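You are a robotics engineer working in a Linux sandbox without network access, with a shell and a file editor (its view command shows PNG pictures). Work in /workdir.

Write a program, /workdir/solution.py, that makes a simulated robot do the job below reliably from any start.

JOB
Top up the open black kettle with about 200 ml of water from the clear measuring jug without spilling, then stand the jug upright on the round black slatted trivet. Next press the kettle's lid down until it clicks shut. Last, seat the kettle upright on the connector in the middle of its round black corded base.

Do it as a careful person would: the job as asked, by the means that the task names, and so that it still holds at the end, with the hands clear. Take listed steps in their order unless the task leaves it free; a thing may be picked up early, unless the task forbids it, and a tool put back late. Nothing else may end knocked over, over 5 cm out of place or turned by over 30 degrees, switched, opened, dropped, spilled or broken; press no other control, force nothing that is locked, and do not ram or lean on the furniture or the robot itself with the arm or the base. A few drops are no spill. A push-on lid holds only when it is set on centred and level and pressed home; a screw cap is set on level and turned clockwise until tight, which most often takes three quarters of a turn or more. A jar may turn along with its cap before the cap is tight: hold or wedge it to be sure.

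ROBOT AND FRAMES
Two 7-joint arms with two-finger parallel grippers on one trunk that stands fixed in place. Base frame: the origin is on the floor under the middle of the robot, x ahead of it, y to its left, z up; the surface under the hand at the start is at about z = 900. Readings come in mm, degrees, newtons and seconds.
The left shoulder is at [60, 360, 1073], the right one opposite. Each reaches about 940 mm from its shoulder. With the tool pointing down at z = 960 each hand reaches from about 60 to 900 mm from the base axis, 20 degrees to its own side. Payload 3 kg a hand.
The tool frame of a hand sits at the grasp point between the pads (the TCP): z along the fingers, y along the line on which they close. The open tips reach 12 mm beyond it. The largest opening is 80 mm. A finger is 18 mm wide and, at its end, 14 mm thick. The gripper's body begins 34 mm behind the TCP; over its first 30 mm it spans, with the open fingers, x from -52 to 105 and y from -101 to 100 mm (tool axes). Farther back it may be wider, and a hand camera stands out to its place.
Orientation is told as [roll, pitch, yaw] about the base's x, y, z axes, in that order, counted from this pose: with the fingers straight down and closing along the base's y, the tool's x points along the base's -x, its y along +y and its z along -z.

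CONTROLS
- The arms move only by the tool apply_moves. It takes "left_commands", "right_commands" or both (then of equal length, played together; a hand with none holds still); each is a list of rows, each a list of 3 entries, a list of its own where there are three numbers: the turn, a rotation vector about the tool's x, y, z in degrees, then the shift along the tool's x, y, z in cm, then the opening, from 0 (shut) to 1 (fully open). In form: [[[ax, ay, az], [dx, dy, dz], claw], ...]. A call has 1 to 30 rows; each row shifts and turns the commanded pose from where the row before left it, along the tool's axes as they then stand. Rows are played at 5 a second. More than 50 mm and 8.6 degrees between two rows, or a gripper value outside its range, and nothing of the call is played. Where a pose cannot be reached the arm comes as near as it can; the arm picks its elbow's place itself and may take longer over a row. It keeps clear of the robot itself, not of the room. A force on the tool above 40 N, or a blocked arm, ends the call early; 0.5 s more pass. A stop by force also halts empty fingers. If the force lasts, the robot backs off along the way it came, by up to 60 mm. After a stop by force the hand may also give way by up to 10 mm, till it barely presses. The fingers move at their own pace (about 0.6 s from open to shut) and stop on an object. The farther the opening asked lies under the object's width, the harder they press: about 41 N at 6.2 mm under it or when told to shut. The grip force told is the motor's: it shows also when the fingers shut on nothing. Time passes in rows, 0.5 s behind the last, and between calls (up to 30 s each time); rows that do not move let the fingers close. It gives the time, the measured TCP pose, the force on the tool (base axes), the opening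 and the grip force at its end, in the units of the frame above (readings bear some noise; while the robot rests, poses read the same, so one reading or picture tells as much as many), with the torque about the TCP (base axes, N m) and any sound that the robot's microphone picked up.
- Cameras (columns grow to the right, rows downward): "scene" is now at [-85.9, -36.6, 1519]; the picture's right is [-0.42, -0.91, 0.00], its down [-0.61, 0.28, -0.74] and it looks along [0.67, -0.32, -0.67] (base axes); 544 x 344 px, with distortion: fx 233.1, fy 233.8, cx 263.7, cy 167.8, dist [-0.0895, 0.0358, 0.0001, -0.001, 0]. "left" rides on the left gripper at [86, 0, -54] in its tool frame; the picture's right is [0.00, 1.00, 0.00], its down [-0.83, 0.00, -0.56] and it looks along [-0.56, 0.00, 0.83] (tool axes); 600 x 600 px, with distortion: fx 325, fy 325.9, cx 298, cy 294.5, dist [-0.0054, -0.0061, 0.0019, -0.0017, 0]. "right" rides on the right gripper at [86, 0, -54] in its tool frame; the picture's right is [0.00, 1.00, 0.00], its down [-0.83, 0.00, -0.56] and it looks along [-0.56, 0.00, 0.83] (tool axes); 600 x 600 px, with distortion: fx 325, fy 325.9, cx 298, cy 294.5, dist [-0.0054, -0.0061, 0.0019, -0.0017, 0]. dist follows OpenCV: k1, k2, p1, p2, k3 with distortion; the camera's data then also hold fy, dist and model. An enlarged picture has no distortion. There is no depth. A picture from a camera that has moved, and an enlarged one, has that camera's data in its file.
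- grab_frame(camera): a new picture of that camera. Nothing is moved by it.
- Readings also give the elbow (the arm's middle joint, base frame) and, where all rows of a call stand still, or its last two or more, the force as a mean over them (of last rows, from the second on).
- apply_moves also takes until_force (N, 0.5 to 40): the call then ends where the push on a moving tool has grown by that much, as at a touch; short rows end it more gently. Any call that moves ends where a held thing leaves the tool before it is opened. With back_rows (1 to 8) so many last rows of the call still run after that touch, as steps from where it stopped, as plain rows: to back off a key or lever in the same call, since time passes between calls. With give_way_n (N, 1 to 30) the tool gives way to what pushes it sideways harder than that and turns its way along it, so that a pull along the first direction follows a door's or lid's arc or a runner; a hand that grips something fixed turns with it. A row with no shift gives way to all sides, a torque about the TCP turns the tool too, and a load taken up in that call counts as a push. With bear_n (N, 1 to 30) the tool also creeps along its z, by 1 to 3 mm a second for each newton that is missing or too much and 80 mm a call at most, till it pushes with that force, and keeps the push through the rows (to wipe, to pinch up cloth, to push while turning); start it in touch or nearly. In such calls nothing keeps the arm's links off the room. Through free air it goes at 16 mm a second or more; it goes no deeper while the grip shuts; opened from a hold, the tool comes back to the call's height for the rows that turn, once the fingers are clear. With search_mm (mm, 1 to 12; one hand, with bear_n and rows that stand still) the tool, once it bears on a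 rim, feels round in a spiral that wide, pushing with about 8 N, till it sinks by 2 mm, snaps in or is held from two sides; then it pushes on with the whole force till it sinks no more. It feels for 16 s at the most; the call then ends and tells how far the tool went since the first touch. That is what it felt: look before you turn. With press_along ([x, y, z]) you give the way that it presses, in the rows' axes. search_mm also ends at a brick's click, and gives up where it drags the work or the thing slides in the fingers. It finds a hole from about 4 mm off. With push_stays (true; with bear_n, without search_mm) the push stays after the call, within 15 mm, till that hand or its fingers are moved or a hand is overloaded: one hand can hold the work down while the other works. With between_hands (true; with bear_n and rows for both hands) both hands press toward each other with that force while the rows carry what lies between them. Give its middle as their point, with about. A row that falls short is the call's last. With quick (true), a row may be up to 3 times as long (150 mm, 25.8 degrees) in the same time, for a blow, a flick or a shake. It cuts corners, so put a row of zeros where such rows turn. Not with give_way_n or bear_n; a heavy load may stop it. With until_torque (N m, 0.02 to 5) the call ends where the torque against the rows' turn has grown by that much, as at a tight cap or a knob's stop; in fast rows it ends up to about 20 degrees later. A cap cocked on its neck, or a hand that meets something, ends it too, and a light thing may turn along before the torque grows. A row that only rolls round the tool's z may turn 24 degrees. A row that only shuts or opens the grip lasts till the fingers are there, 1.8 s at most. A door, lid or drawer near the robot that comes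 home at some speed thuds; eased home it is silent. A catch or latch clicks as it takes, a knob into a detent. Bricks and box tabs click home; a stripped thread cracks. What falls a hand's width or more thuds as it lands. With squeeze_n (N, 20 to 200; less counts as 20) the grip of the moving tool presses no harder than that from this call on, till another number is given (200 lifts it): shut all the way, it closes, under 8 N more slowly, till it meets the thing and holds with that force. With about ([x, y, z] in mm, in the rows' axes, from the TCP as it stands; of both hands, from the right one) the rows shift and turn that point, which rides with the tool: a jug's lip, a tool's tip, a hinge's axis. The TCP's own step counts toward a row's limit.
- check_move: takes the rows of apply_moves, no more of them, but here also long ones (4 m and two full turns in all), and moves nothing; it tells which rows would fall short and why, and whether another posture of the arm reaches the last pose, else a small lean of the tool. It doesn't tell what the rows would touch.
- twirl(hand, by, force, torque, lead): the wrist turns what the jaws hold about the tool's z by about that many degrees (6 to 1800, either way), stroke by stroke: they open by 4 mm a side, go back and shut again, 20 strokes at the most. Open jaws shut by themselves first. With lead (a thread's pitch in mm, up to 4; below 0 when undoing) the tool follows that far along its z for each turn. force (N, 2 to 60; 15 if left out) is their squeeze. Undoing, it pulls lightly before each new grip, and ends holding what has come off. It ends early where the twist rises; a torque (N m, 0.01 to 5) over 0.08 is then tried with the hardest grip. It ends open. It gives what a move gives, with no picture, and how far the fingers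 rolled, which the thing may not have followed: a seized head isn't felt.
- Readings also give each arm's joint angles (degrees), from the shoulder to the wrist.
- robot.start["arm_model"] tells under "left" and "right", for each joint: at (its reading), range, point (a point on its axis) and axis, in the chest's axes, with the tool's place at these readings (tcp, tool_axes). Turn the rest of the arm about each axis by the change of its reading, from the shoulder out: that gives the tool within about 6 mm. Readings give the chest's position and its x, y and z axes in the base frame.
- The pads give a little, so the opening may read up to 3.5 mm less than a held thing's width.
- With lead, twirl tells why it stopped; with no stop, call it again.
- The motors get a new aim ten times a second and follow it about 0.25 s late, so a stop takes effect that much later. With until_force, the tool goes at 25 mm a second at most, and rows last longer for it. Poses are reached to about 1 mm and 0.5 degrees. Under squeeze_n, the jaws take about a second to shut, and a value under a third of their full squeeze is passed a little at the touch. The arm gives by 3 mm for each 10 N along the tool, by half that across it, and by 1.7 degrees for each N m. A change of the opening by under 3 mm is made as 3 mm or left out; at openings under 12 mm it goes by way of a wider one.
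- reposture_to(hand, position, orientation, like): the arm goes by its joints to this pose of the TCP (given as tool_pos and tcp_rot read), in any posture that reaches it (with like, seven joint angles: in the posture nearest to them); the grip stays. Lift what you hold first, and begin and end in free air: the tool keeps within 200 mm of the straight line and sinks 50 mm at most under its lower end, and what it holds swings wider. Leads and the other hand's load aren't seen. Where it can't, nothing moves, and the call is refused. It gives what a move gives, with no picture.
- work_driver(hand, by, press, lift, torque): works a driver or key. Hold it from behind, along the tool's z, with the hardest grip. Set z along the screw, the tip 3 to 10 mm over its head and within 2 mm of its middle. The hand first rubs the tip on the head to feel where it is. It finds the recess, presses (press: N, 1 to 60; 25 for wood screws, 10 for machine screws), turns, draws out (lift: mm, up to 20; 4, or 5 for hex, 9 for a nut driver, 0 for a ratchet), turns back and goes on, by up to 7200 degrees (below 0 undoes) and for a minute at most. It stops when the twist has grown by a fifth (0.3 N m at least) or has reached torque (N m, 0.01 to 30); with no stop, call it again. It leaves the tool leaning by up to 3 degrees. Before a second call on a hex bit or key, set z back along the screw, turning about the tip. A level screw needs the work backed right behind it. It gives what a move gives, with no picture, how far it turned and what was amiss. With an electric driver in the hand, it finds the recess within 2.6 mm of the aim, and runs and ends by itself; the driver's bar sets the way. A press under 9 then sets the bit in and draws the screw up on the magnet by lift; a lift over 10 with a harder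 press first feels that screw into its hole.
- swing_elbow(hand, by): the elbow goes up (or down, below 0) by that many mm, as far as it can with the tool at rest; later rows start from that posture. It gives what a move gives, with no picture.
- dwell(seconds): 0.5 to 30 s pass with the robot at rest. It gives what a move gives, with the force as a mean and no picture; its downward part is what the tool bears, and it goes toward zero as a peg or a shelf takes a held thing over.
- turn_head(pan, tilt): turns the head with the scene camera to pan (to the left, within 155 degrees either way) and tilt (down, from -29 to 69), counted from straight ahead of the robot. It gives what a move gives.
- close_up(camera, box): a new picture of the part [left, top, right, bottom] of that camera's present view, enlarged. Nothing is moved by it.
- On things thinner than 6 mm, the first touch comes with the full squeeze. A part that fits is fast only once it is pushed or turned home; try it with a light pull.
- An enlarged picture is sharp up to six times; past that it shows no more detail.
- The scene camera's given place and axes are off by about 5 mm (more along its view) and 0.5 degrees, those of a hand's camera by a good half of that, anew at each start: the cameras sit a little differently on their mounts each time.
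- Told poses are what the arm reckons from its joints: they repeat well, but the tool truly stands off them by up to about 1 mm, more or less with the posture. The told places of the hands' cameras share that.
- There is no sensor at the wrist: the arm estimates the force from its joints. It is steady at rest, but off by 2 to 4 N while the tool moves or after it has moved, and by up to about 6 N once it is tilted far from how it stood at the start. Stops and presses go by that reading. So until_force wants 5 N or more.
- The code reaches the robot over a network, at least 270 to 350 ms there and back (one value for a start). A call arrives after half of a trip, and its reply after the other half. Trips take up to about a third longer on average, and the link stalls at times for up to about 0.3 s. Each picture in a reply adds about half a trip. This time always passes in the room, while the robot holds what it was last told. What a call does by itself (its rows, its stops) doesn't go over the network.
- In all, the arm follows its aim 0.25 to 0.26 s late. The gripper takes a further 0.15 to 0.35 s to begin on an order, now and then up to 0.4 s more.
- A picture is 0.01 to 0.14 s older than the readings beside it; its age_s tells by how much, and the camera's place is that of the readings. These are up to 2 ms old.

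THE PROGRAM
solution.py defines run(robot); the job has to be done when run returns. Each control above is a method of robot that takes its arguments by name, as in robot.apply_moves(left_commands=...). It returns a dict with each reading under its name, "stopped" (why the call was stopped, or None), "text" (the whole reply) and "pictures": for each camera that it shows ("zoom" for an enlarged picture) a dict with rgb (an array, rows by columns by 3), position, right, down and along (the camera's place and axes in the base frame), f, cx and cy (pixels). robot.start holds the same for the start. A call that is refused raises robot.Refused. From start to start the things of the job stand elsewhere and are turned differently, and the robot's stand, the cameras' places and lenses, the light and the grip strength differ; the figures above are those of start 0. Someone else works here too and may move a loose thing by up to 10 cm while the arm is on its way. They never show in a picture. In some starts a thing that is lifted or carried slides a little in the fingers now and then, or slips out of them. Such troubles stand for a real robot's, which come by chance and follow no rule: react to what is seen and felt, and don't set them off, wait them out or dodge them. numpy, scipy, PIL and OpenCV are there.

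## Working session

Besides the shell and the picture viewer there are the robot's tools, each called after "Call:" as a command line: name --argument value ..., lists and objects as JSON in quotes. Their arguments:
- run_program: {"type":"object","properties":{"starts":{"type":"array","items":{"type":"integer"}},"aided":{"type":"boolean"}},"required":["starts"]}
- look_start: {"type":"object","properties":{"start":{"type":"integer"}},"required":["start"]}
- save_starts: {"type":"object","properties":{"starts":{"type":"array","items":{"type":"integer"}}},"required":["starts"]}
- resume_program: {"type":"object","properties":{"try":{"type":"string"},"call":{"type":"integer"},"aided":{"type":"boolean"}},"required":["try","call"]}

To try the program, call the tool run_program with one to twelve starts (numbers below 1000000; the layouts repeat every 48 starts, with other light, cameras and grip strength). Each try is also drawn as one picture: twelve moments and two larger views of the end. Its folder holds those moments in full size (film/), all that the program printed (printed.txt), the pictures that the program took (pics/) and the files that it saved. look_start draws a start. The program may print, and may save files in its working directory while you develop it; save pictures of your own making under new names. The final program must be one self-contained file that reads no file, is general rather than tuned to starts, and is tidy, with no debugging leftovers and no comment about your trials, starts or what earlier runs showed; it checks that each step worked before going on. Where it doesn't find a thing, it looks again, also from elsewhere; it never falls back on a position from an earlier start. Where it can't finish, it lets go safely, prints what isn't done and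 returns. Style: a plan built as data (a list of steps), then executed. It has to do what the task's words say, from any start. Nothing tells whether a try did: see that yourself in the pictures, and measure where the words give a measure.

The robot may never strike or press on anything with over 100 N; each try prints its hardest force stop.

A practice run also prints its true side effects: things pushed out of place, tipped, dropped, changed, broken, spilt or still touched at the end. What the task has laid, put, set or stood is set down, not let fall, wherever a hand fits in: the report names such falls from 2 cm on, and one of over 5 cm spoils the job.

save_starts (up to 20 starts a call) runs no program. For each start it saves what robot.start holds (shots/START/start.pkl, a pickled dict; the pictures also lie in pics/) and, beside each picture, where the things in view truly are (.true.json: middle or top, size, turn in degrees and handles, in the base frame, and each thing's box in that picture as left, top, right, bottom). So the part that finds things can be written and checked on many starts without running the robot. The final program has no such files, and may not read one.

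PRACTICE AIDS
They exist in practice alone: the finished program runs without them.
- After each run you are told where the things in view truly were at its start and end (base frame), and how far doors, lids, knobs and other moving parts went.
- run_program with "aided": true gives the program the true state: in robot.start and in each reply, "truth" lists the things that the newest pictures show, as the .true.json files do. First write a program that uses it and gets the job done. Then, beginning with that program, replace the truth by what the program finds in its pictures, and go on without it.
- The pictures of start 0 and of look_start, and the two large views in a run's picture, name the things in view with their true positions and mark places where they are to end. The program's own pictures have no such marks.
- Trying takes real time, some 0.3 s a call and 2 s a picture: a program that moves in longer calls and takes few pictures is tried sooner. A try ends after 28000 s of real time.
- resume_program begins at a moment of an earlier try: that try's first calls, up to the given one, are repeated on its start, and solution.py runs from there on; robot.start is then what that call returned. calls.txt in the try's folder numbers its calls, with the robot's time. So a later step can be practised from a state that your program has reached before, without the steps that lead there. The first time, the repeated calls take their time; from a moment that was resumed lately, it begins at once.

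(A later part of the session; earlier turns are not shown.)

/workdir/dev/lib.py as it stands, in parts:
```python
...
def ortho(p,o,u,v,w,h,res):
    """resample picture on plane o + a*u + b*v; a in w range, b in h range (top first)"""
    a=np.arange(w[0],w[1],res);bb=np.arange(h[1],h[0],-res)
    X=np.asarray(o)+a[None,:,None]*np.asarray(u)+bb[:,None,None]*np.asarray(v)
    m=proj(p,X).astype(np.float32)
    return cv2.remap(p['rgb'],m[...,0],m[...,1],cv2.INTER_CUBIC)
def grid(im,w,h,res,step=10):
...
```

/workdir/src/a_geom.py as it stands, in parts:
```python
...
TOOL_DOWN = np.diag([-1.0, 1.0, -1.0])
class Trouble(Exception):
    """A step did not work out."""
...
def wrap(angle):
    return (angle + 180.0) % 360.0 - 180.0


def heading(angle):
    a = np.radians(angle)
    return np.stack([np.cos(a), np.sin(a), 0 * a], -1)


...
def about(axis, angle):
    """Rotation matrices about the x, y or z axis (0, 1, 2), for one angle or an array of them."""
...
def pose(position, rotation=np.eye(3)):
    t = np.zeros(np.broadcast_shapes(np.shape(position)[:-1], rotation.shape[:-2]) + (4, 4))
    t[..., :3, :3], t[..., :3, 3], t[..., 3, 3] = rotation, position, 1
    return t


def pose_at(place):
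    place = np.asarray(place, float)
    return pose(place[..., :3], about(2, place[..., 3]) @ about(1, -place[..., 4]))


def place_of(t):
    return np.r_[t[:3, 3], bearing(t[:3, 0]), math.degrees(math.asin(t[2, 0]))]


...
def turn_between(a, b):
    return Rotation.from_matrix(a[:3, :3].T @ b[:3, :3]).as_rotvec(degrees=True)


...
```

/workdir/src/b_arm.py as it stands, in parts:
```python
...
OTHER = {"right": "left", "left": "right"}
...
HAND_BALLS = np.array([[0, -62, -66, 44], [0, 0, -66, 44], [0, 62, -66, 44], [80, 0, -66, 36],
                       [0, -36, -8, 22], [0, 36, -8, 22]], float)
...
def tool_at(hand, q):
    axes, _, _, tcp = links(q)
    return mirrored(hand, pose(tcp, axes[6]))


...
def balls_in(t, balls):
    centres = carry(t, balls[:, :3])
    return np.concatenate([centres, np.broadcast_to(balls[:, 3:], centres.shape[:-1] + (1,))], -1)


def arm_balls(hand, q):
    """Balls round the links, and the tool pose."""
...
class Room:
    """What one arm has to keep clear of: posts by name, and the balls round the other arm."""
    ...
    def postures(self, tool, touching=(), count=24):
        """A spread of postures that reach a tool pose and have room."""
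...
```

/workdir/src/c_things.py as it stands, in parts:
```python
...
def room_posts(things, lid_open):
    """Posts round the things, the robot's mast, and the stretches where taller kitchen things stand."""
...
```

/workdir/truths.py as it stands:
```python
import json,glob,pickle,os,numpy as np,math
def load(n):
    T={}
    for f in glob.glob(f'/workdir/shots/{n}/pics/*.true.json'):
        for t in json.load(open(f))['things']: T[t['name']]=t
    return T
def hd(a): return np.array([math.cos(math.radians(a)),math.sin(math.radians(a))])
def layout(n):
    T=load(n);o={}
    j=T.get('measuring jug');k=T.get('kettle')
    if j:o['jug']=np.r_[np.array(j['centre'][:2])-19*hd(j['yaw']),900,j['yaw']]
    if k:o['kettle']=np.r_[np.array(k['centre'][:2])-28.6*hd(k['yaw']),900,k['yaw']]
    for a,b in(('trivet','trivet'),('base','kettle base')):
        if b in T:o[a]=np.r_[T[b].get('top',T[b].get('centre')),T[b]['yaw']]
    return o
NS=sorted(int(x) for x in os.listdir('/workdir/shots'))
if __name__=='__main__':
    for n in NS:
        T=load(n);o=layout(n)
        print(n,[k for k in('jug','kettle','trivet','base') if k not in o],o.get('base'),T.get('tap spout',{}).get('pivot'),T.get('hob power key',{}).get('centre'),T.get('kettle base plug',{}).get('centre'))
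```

```bash
cd /workdir && cat > src/e_robot.py <<'EOF'
# ---------------------------------------------------------------- the robot

class Body:
    """The robot's moves, each checked for having come about."""

    def __init__(self, robot):
        self.robot, self.reply = robot, robot.start
        self.claw = {"left": 1.0, "right": 1.0}

    def call(self, name, **arguments):
        try:
            reply = getattr(self.robot, name)(**arguments)
        except self.robot.Refused as refusal:
            raise Trouble(f"{name} was refused: {refusal}")
        if "left_tool_pos" in reply:
            self.reply = reply
        return reply

    def joints(self, hand):
        return np.array(self.reply[hand + "_joint angles"], float)

    def tool(self, hand):
        turn = Rotation.from_euler("xyz", self.reply[hand + "_tcp_rot"], degrees=True).as_matrix()
        return pose(self.reply[hand + "_tool_pos"], turn @ TOOL_DOWN)

    def width(self, hand):
        return self.reply[hand + "_grip_width"]

    def play(self, hand, tools, **options):
        """Plays one row for each tool pose. Returns whether a touch that was asked for ended it."""
        chain = np.array([self.tool(hand), *tools])
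        rows = [[turn_between(np.eye(4), d).tolist(), (d[:3, 3] / 10).tolist(), self.claw[hand]]
                for d in np.linalg.inv(chain[:-1]) @ chain[1:]]
        for i in range(0, len(rows), 30):
            reply = self.call("apply_moves", **{hand + "_commands": rows[i:i + 30]}, **options)
            if "out of reach" in reply["text"]:
                raise Trouble(f"the {hand} hand fell short")
            if reply["stopped"]:
                if "until_force" in options and "asked" in reply["text"]:
                    return True
                raise Trouble(f"the {hand} hand was stopped: {reply['stopped']}")
        return False

    def follow(self, hand, grip, places, speed=25.0, **options):
        """Takes the frame that the tool rides on through places, at up to `speed` mm a row."""
        start = self.tool(hand) @ np.linalg.inv(grip)
        points = np.vstack([place_of(start), places])
        points[0, 3] = points[1, 3] + wrap(points[0, 3] - points[1, 3])
        fine = np.vstack([points[:1]] + [np.linspace(a, b, 25)[1:] for a, b in zip(points, points[1:])])
        tools = pose_at(fine) @ grip
        shifts = np.linalg.norm(np.diff(tools[:, :3, 3], axis=0), axis=1)
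        turns = np.linalg.norm(np.diff(fine[:, 3:], axis=0), axis=1)
        along = np.r_[0, np.cumsum(np.maximum(shifts, 5.5 * turns) + 1e-9)]
        roll = turn_between(pose_at(points[0]), start)
        count = math.ceil(max(along[-1], 5.5 * np.linalg.norm(roll)) / speed) + 2
        calls = math.ceil(count / 28)
        count = math.ceil(count / calls) + 2
        pace = np.minimum(np.minimum(np.arange(1, count + 1), np.arange(count, 0, -1)), 3)
        for k in range(calls):
            share = (k + np.cumsum(pace) / pace.sum()) / calls
            frames = pose_at(np.column_stack([np.interp(share * along[-1], along, c) for c in fine.T]))
            frames[:, :3, :3] = frames[:, :3, :3] @ Rotation.from_rotvec(np.outer(1 - share, roll), True).as_matrix()
            if self.play(hand, frames @ grip, **options):
                return True
        return False

    def shift(self, hand, by, speed=15.0, **options):
        count = math.ceil(np.linalg.norm(by) / speed)
        return self.play(hand, [pose(by * (i + 1) / count) @ self.tool(hand) for i in range(count)], **options)

    def set_claw(self, hand, opening):
        self.claw[hand] = opening
        self.play(hand, [self.tool(hand)] * 2)

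    def take_posture(self, room, goal):
        """Goes to a posture by the joints, in stretches short enough to stay on the path that was checked."""
        path = room.path(self.joints(room.hand), goal)
        if path is None:
            raise Trouble(f"no free way for the {room.hand} arm")
        for end in path:
            start = self.joints(room.hand)
            for q in np.linspace(start, end, math.ceil(abs(end - start).max() / 50 + 1e-6) + 1)[1:]:
                tool = tool_at(room.hand, q)
                angles = Rotation.from_matrix(tool[:3, :3] @ TOOL_DOWN).as_euler("xyz", degrees=True)
                reply = self.call("reposture_to", hand=room.hand, position=tool[:3, 3].tolist(),
                                  orientation=angles.tolist(), like=q.tolist())
                if reply["stopped"] or abs(self.joints(room.hand) - q).max() > 25:
                    raise Trouble(f"the {room.hand} arm did not get to its posture")


EOF
cat > src/x1.py <<'EOF'
import pickle
np.set_printoptions(suppress=True,precision=1,linewidth=200)
def true_things(r):
    T={t['name']:t for t in r['truth']};o={}
    for n,k,off in(('jug','measuring jug',19),('kettle','kettle',28.6)):
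        if k in T: o[n]=pose_at(np.r_[np.array(T[k]['centre'][:2])-off*heading(T[k]['yaw'])[:2],T[k]['foot_top_z'][0],T[k]['yaw'],0])
    for n,k in(('trivet','trivet'),('base','kettle base')):
        if k in T: o[n]=pose(np.r_[T[k].get('top',T[k].get('centre'))[:2],900])
    return o
def run(robot):
    b=Body(robot);T=true_things(robot.start);out={'truth':robot.start['truth'],'start':robot.start['pictures']}
    def room(h): 
        a,t=arm_balls(OTHER[h],b.joints(OTHER[h]));return Room(h,room_posts(T,True),np.vstack([a,balls_in(t,HAND_BALLS)]))
    def go(h,tool):
        r=room(h);qs=r.postures(tool);q=min(qs,key=lambda q:np.linalg.norm(q-b.joints(h)));t=b.reply['t']
        b.take_posture(r,q);print(h,q,b.joints(h)-q,b.reply['t']-t)
    def snap(k,c): out[k]=b.call('grab_frame',camera=c)['pictures'][c];out[k]['width']=b.width(c) if c!='scene' else 0;out[k]['tool']=b.tool(c) if c!='scene' else 0;out[k]['q']=(b.joints('left'),b.joints('right'))
    go('right',pose([340,-290,1400],about(1,12)@TOOL_DOWN));snap('r','right')
    go('left',pose([370,150,1430],about(1,12)@TOOL_DOWN));snap('l','left')
    if abs(robot.start['left_tool_pos'][0]-464.4)<.2:
        go('right',pose([480,-250,1200],about(1,25)@TOOL_DOWN))
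        for w in(1,.7,.4,.15):
            b.set_claw('right',w);b.call('dwell',seconds=1);snap('f%g'%w,'right')
        b.call('turn_head',pan=-25,tilt=0);snap('hood','scene')
    pickle.dump(out,open('data.pkl','wb'))
EOF
cat src/a_geom.py src/b_arm.py src/c_things.py src/e_robot.py src/x1.py > solution.py
```

```text
(no output)
```

Call:
run_program --starts '[0,3]' --aided true

```text
start 0: the program ran to its end; ended at 32 s after 22 calls; force stops 0; side effects: none; picture: runs/013_start0/film.png
truly, at the start (base frame, mm): measuring jug middle [377.0, -452.0, 972.0], turned -107.0 degrees; kettle middle [372.0, 39.0, 998.0], turned -48.0 degrees; trivet top [768.0, -304.0, 918.0], turned -91.0 degrees; kettle lid middle [387.0, 24.0, 1156.0], turned to 81.8 degrees (shut 0.0, open 82.0); kettle base top [804.0, 193.0, 917.0], turned 18.0 degrees; hob power key middle [524.0, -490.0, 905.0], slid to -0.0 (shut 0.0, open 2.0)
truly, at the end (base frame, mm): measuring jug middle [377.0, -452.0, 972.0], turned -107.0 degrees; kettle middle [372.0, 39.0, 998.0], turned -48.0 degrees; trivet top [768.0, -304.0, 918.0], turned -91.0 degrees; kettle lid middle [387.0, 24.0, 1156.0], turned to 81.8 degrees (shut 0.0, open 82.0); kettle base top [804.0, 193.0, 917.0], turned 18.0 degrees; hob power key middle [524.0, -490.0, 905.0], slid to -0.0 (shut 0.0, open 2.0); kettle switch middle [316.0, -43.0, 922.0], turned to 0.0 degrees (shut 0.0, open 14.0); trivet middle [768.0, -304.0, 909.0], turned -91.0 degrees; minus key middle [524.0, -535.0, 905.0], slid to -0.0 (shut 0.0, open 2.0); top drawer unit drawer middle [540.0, -150.0, 777.0], slid to 0.0 (shut 0.0, open 635.0); plus key middle [524.0, -575.0, 905.0], slid to -0.0 (shut 0.0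, open 2.0)
truly, parts that move: kettle lid turns from 0 (shut) to 82 (open) degrees: 81.8 at the start, 81.8 to 81.8 on the way, 81.8 at the end; hob power key slides from 0 (shut) to 2 (open) mm: -0 at the start, -0 to -0 on the way, -0 at the end; kettle switch turns from 0 (shut) to 14 (open) degrees: 0 at the start, 0 to 0 on the way, 0 at the end; minus key slides from 0 (shut) to 2 (open) mm: -0 at the start, -0 to -0 on the way, -0 at the end; top drawer unit drawer slides from 0 (shut) to 635 (open) mm: 0 at the start, 0 to 0 on the way, 0 at the end; plus key slides from 0 (shut) to 2 (open) mm: -0 at the start, -0 to -0 on the way, -0 at the end
right [  7.3 -27.9   2.7  94.2   3.9 125.4  11.5] [-0.4 -0.   0.1  0.   0.2 -0.1 -0.4] 4.3
left [ 19.9 -11.2   7.8  73.8   8.8 127.6  32.2] [ 1.3 -0.2 -1.   0.3 -0.3 -0.3  0.2] 4.2
right [  6.   -6.3   5.6 104.3   5.7 106.4  11.9] [ 1.1  0.3 -1.  -0.2 -0.1  0.4  0. ] 5.0

start 3: the program ran to its end; ended at 9 s after 6 calls; force stops 0; side effects: none; picture: runs/013_start3/film.png
truly, at the start (base frame, mm): measuring jug middle [279.0, -183.0, 972.0], turned 171.0 degrees; kettle middle [428.0, 90.0, 998.0], turned 43.0 degrees; trivet top [657.0, -240.0, 918.0], turned 177.0 degrees; kettle lid middle [444.0, 105.0, 1156.0], turned to 81.8 degrees (shut 0.0, open 82.0); kettle base top [830.0, 255.0, 917.0], turned 140.0 degrees; tap spout middle [612.0, 590.0, 1172.0], turned to 0.0 degrees (shut 0.0, open 60.0); tap lever middle [690.0, 530.0, 972.0], turned to 0.0 degrees (shut 0.0, open 40.0); kettle base plug middle [938.0, 400.0, 1090.0], turned -90.0 degrees
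truly, at the end (base frame, mm): measuring jug middle [279.0, -183.0, 972.0], turned 171.0 degrees; kettle middle [428.0, 90.0, 998.0], turned 43.0 degrees; trivet top [657.0, -240.0, 918.0], turned 177.0 degrees; kettle lid middle [444.0, 105.0, 1156.0], turned to 81.8 degrees (shut 0.0, open 82.0); kettle base top [830.0, 255.0, 917.0], turned 140.0 degrees
truly, parts that move: kettle lid turns from 0 (shut) to 82 (open) degrees: 81.8 at the start, 81.8 to 81.8 on the way, 81.8 at the end; tap spout turns from 0 (shut) to 60 (open) degrees: 0 at the start, 0 to 0 on the way, 0 at the end; tap lever turns from 0 (shut) to 40 (open) degrees: 0 at the start, 0 to 0 on the way, 0 at the end
right [ 16.6 -27.9  -2.9  94.2   1.9 125.2  15.2] [-2.1 -0.1  1.3  0.1  0.7 -0.1 -0.9] 4.4
left [ 10.5 -11.5  15.1  73.7  10.2 127.9  30.6] [ 1.8  0.  -1.3 -0.  -0.3 -0.1  0.3] 4.4
```

```bash
cd /workdir && python -c "
import pickle,cv2,numpy as np
a=pickle.load(open('runs/013_start0/data.pkl','rb'));b=pickle.load(open('runs/013_start3/data.pkl','rb'))
print({k:v for k,v in a['r'].items() if k!='rgb'})
ims=[a['r']['rgb'],a['l']['rgb'],a['f1']['rgb'],b['r']['rgb'],b['l']['rgb'],cv2.copyMakeBorder(a['hood']['rgb'],0,256,0,56,0)]
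cv2.imwrite('v/m.png',np.vstack([np.hstack(ims[:3]),np.hstack(ims[3:])])[...,::-1])
"
```

```text
{'position': array([ 267.3, -290.9, 1470.8]), 'right': array([-0.0016,  1.    ,  0.0029]), 'down': array([9.245e-01, 4.000e-04, 3.811e-01]), 'along': array([ 0.3811,  0.0032, -0.9245]), 'f': 325.0, 'cx': 298.0, 'cy': 294.5, 'fy': 325.9, 'dist': array([-0.0054, -0.0061,  0.0019, -0.0017,  0.    ]), 'model': 'radial', 'age_s': 0.107, 'width': 80.1, 'tool': array([[-9.78507495e-01, -1.02553190e-03, -2.06208707e-01,
         3.40800000e+02],
       [-1.70781949e-03,  9.99993641e-01,  3.13075428e-03,
        -2.90200000e+02],
       [ 2.06204185e-01,  3.41563377e-03, -9.78503024e-01,
         1.40000000e+03],
       [ 0.00000000e+00,  0.00000000e+00,  0.00000000e+00,
         1.00000000e+00]]), 'q': (array([ 20.7,  -9.5,   6.5,  82.1,   1.1, 107.4,  27.4]), array([  6.9, -27.9,   2.8,  94.2,   4.1, 125.3,  11.1]))}
```

View /workdir/v/m.png

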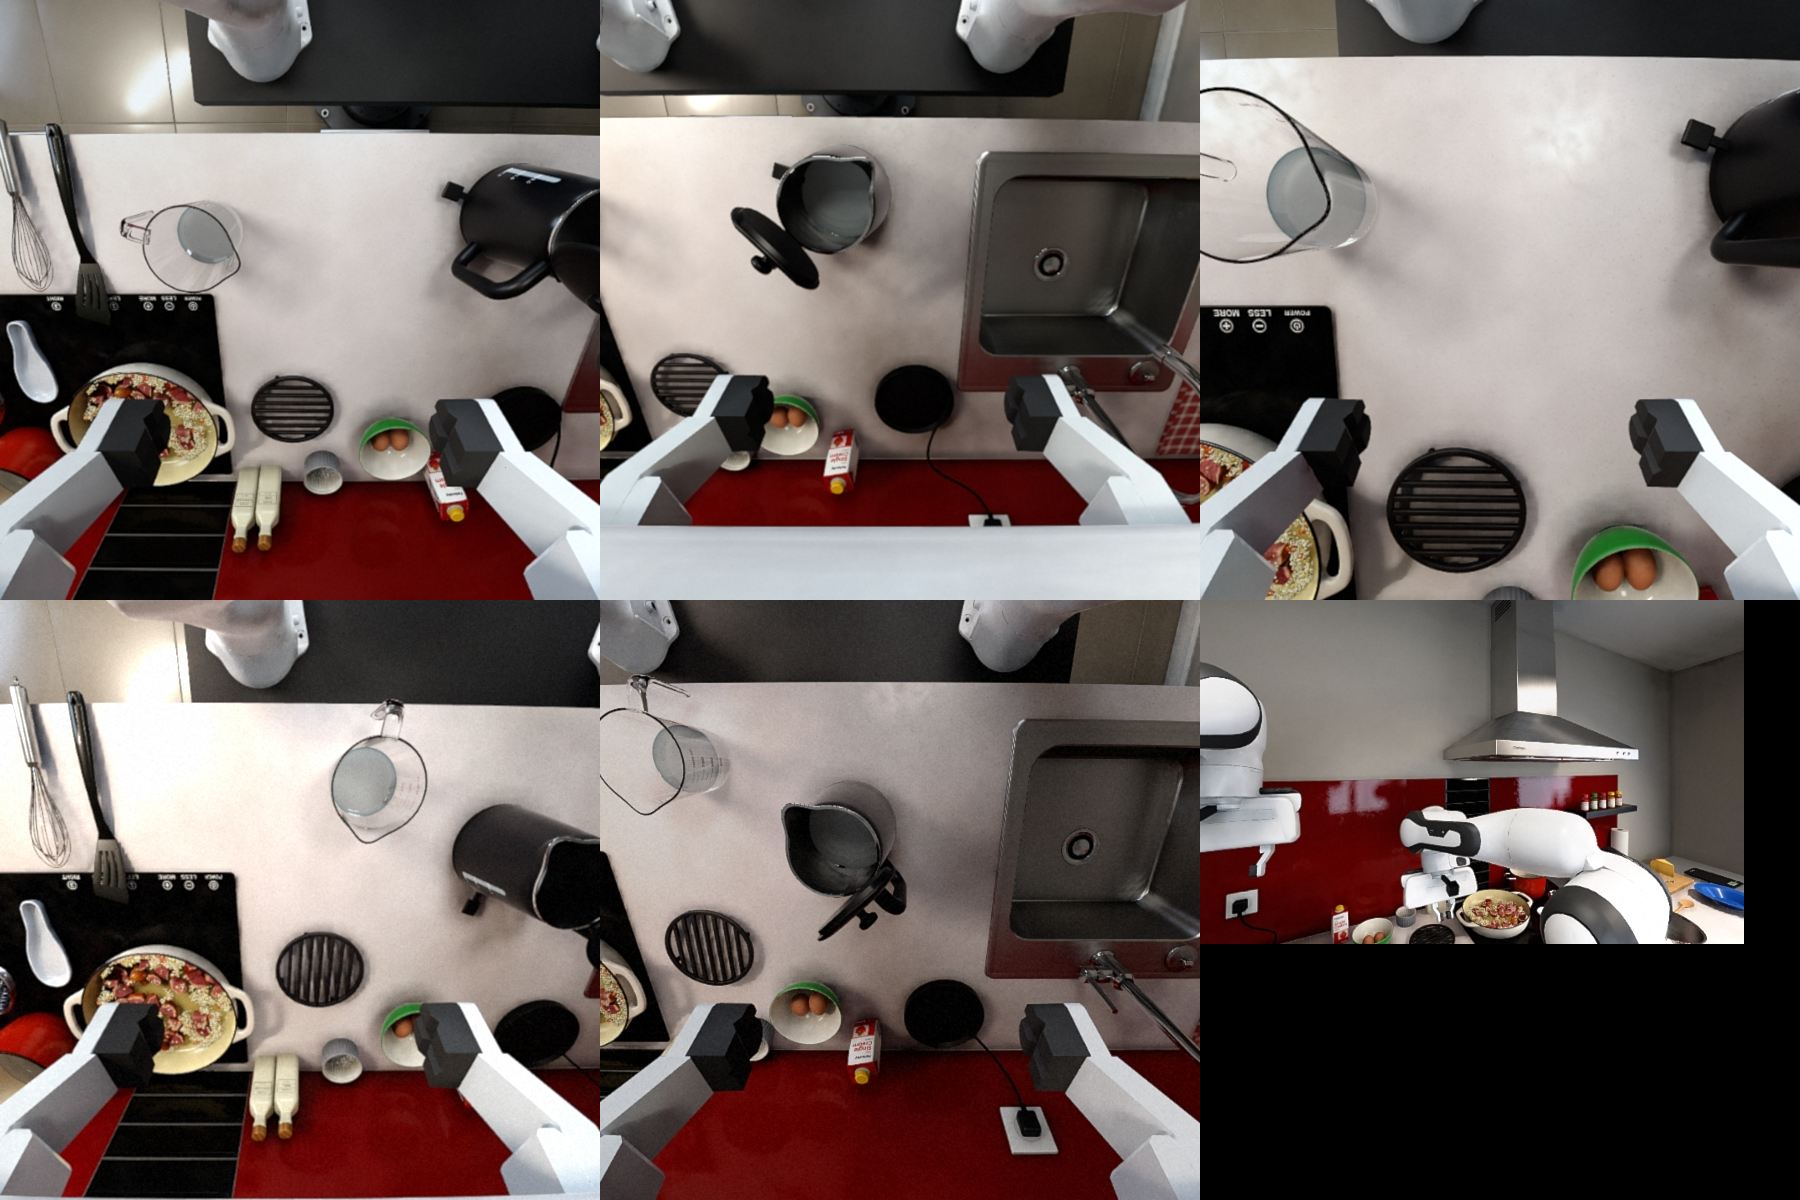

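```bash
cd /workdir && python - <<'EOF'
import pickle,cv2,numpy as np
np.set_printoptions(suppress=True,precision=1)
a=pickle.load(open('runs/013_start0/data.pkl','rb'));b=pickle.load(open('runs/013_start3/data.pkl','rb'))
def ray(p,u,v):
    K=np.array([[p['f'],0,p['cx']],[0,p['fy'],p['cy']],[0,0,1]]);x,y=cv2.undistortPoints(np.array([[[u,v]]],float),K,p['dist'])[0,0]
    return p['along']+x*p['right']+y*p['down']
def hit(p,u,v,ax,val): r=ray(p,u,v);return p['position']+r*(val-p['position'][ax])/r[ax]
p=a['hood'];print(p['position']);c=hit(p,246,157,0,1006);print(c,hit(p,297,157,1,c[1]),hit(p,297,140,1,c[1]))
print('edge',hit(a['r'],300,133,2,900),hit(b['r'],300,105,2,900),'wall',hit(a['r'],300,483,2,900),hit(b['r'],300,470,2,900))
print('sink',hit(b['l'],412,120,2,900),hit(b['l'],385,375,2,900),'hob',hit(b['r'],237,274,2,900),'turner',hit(b['r'],75,100,2,900),hit(b['r'],110,260,2,900))
ims=[cv2.resize(a[k]['rgb'][350:600],None,fx=2.5,fy=2.5,interpolation=cv2.INTER_CUBIC) for k in('f1','f0.4')]
cv2.imwrite('v/m.png',(255*(np.vstack(ims)/255)**.7).astype(np.uint8)[...,::-1]);print([a[k]['width'] for k in('f1','f0.7','f0.4','f0.15')])
EOF
```

```text
[ -79.2  -39.4 1588.1]
[1006.  -446.7 1643. ] [ 546.4 -446.7 1623.3] [ 546.1 -446.7 1677.2]
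edge [ 226.8 -286.   900. ] [ 186.  -284.3  900. ] wall [1009.3 -282.7  900. ] [ 960.8 -281.3  900. ]
sink [232.7 337.6 900. ] [735.5 343.1 900. ] hob [ 459.9 -400.1  900. ] turner [ 178.6 -628.9  900. ] [ 432.8 -628.7  900. ]
[80.1, 56.0, 31.8, 11.9]
```

View /workdir/v/m.png

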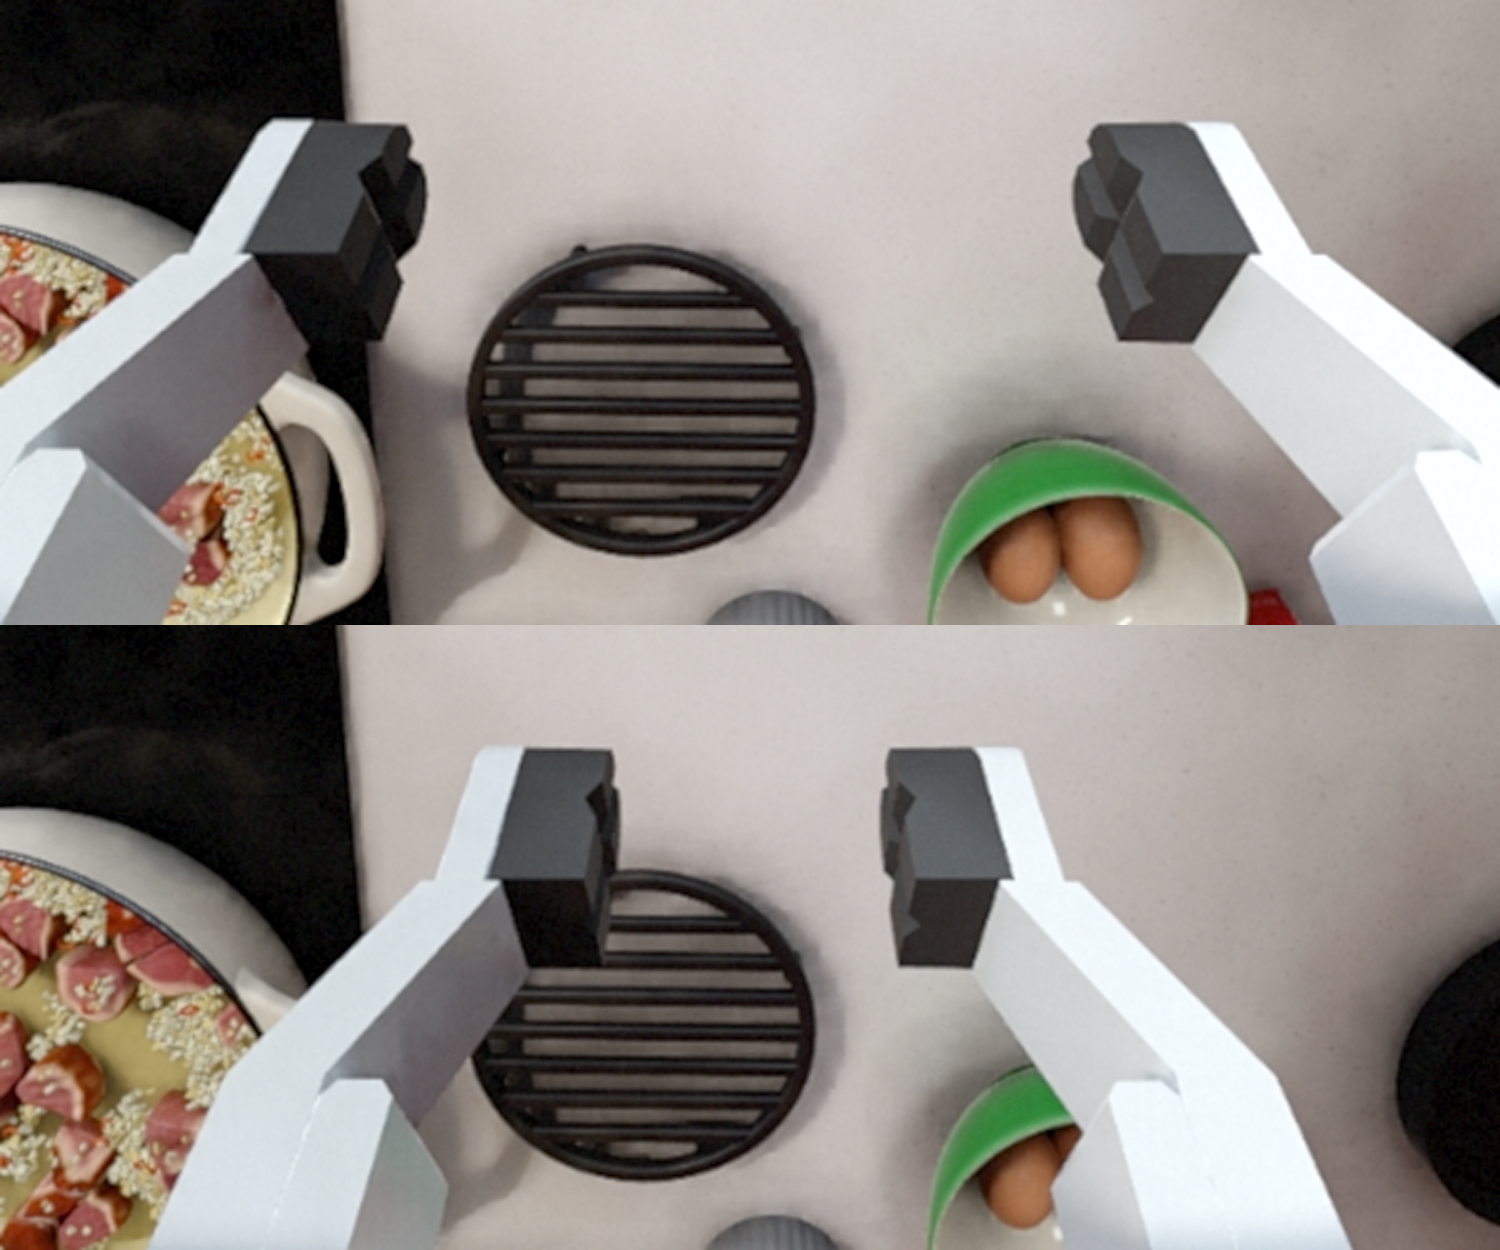

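```bash
cd /workdir && cat > shp.py <<'EOF'
exec(open('dev/lib.py').read())
from truths import *
v=pickle.load(open('runs/007_start24/views.pkl','rb'));o=layout(24);K=o['kettle']
w=pickle.load(open('runs/006_start1/views.pkl','rb'));o1=layout(1)
def g(im): return (255*(im/255)**.6).astype(np.uint8)
a=grid(g(ortho(v['kside_z'],K[:3],hd(K[3]),[0,0,1],(-110,170),(-20,330),.4)),(-110,170),(-20,330),.4)
J=o1['jug'];b=grid(ortho(w['jtop_z'],[J[0],J[1],1045],hd(J[3]),hd(J[3]+90),(-90,120),(-87.5,87.5),.2*2),(-90,120),(-87.5,87.5),.4)
K1=o1['kettle'];c=grid(g(ortho(w['ktop_z'],[K1[0],K1[1],1096],hd(K1[3]),hd(K1[3]+90),(-90,120),(-87.5,87.5),.4)),(-90,120),(-87.5,87.5),.4)
d=grid(g(ortho(v['kback_z'],K[:3]+hd(K[3])*55,hd(K[3]+90),[0,0,1],(-130,110),(-20,330),.4)),(-130,110),(-20,330),.4)
m=np.vstack([b,c])[:875]
cv2.imwrite('v/m.png',np.hstack([a[:875],m,d[:875]])[...,::-1]);print(v['kside_z']['position']-K[:3],v['kback_z']['position']-K[:3],K)
EOF
python shp.py
```

```text
Traceback (most recent call last):
  File "/workdir/shp.py", line 6, in <module>
    a=grid(g(ortho(v['kside_z'],K[:3],hd(K[3]),[0,0,1],(-110,170),(-20,330),.4)),(-110,170),(-20,330),.4)
             ~~~~~^^^^^^^^^^^^^^^^^^^^^^^^^^^^^^^^^^^^^^^^^^^^^^^^^^^^^^^^^^^^^
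  File "<string>", line 111, in ortho
ValueError: operands could not be broadcast together with shapes (3,) (1,700,2) 
```

View /workdir/v/m.png

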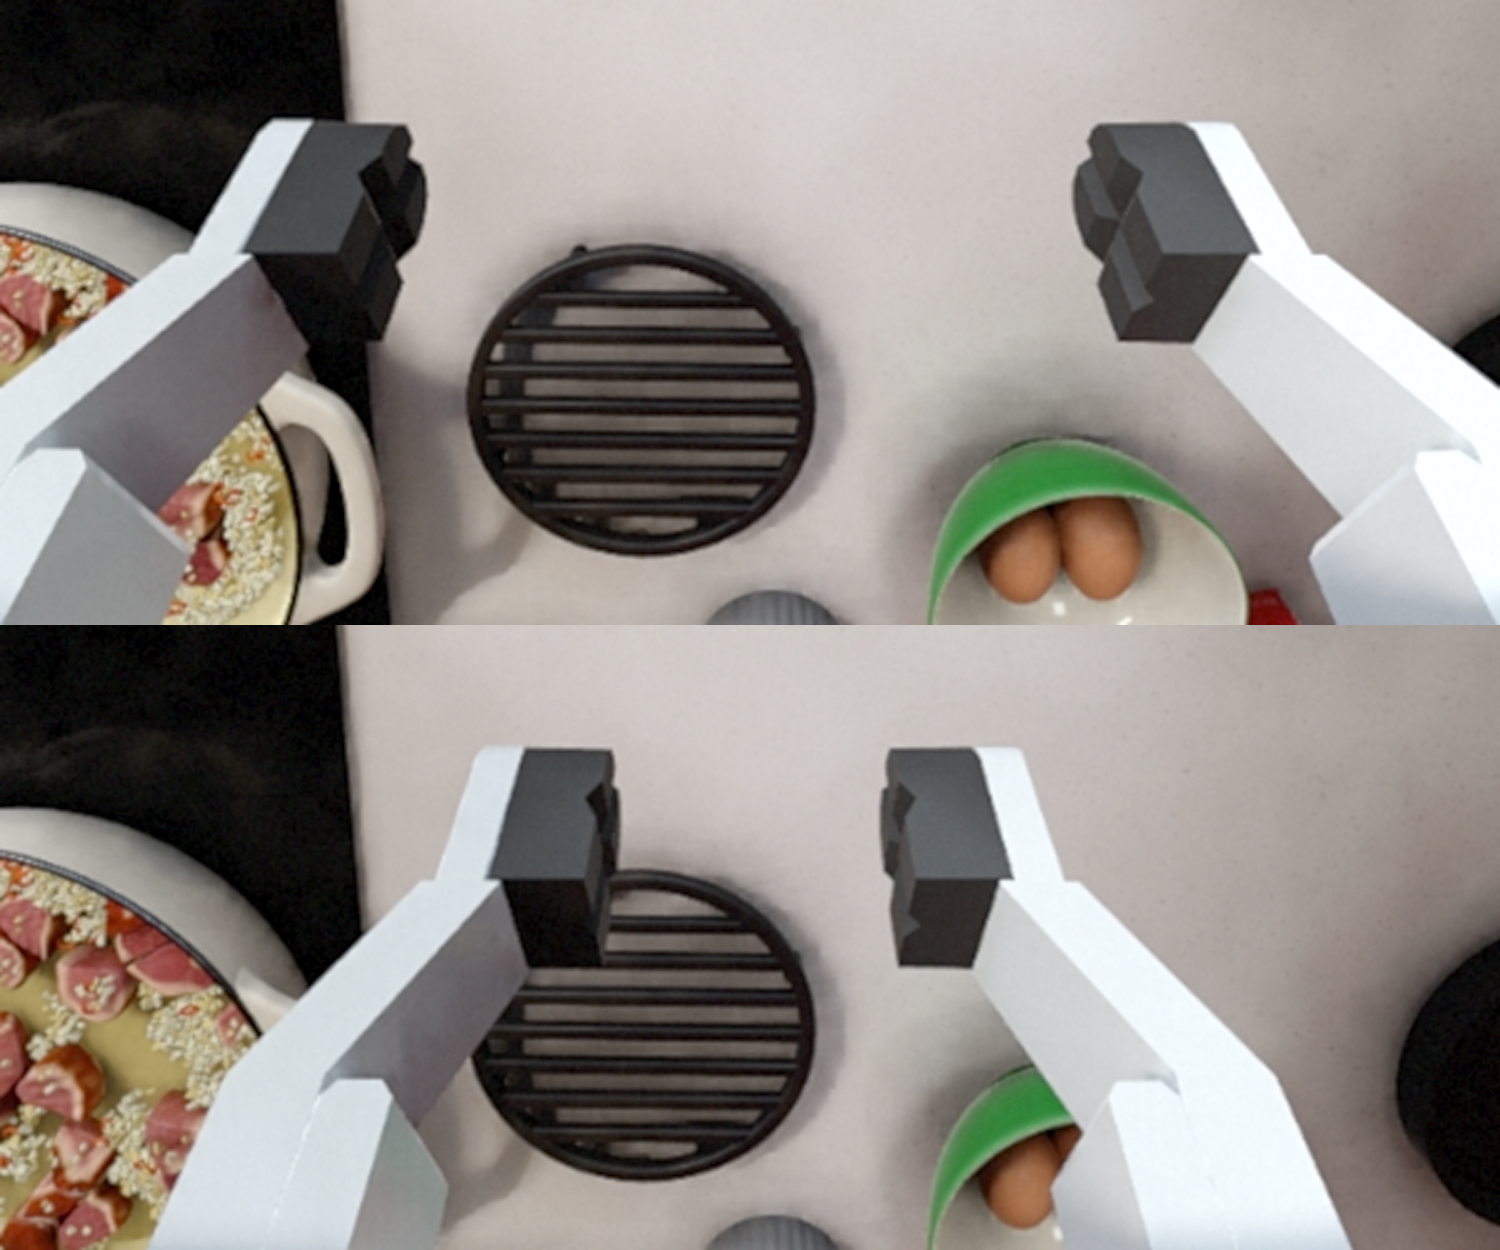

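```bash
cd /workdir && sed -i 's/from truths import \*/from truths import layout/' shp.py && python shp.py
```

```text
[ 14.15667379 401.88951405 187.9       ] [-266.14332621   29.08951405  427.9       ] [493.44332621  25.01048595 900.         174.        ]
```

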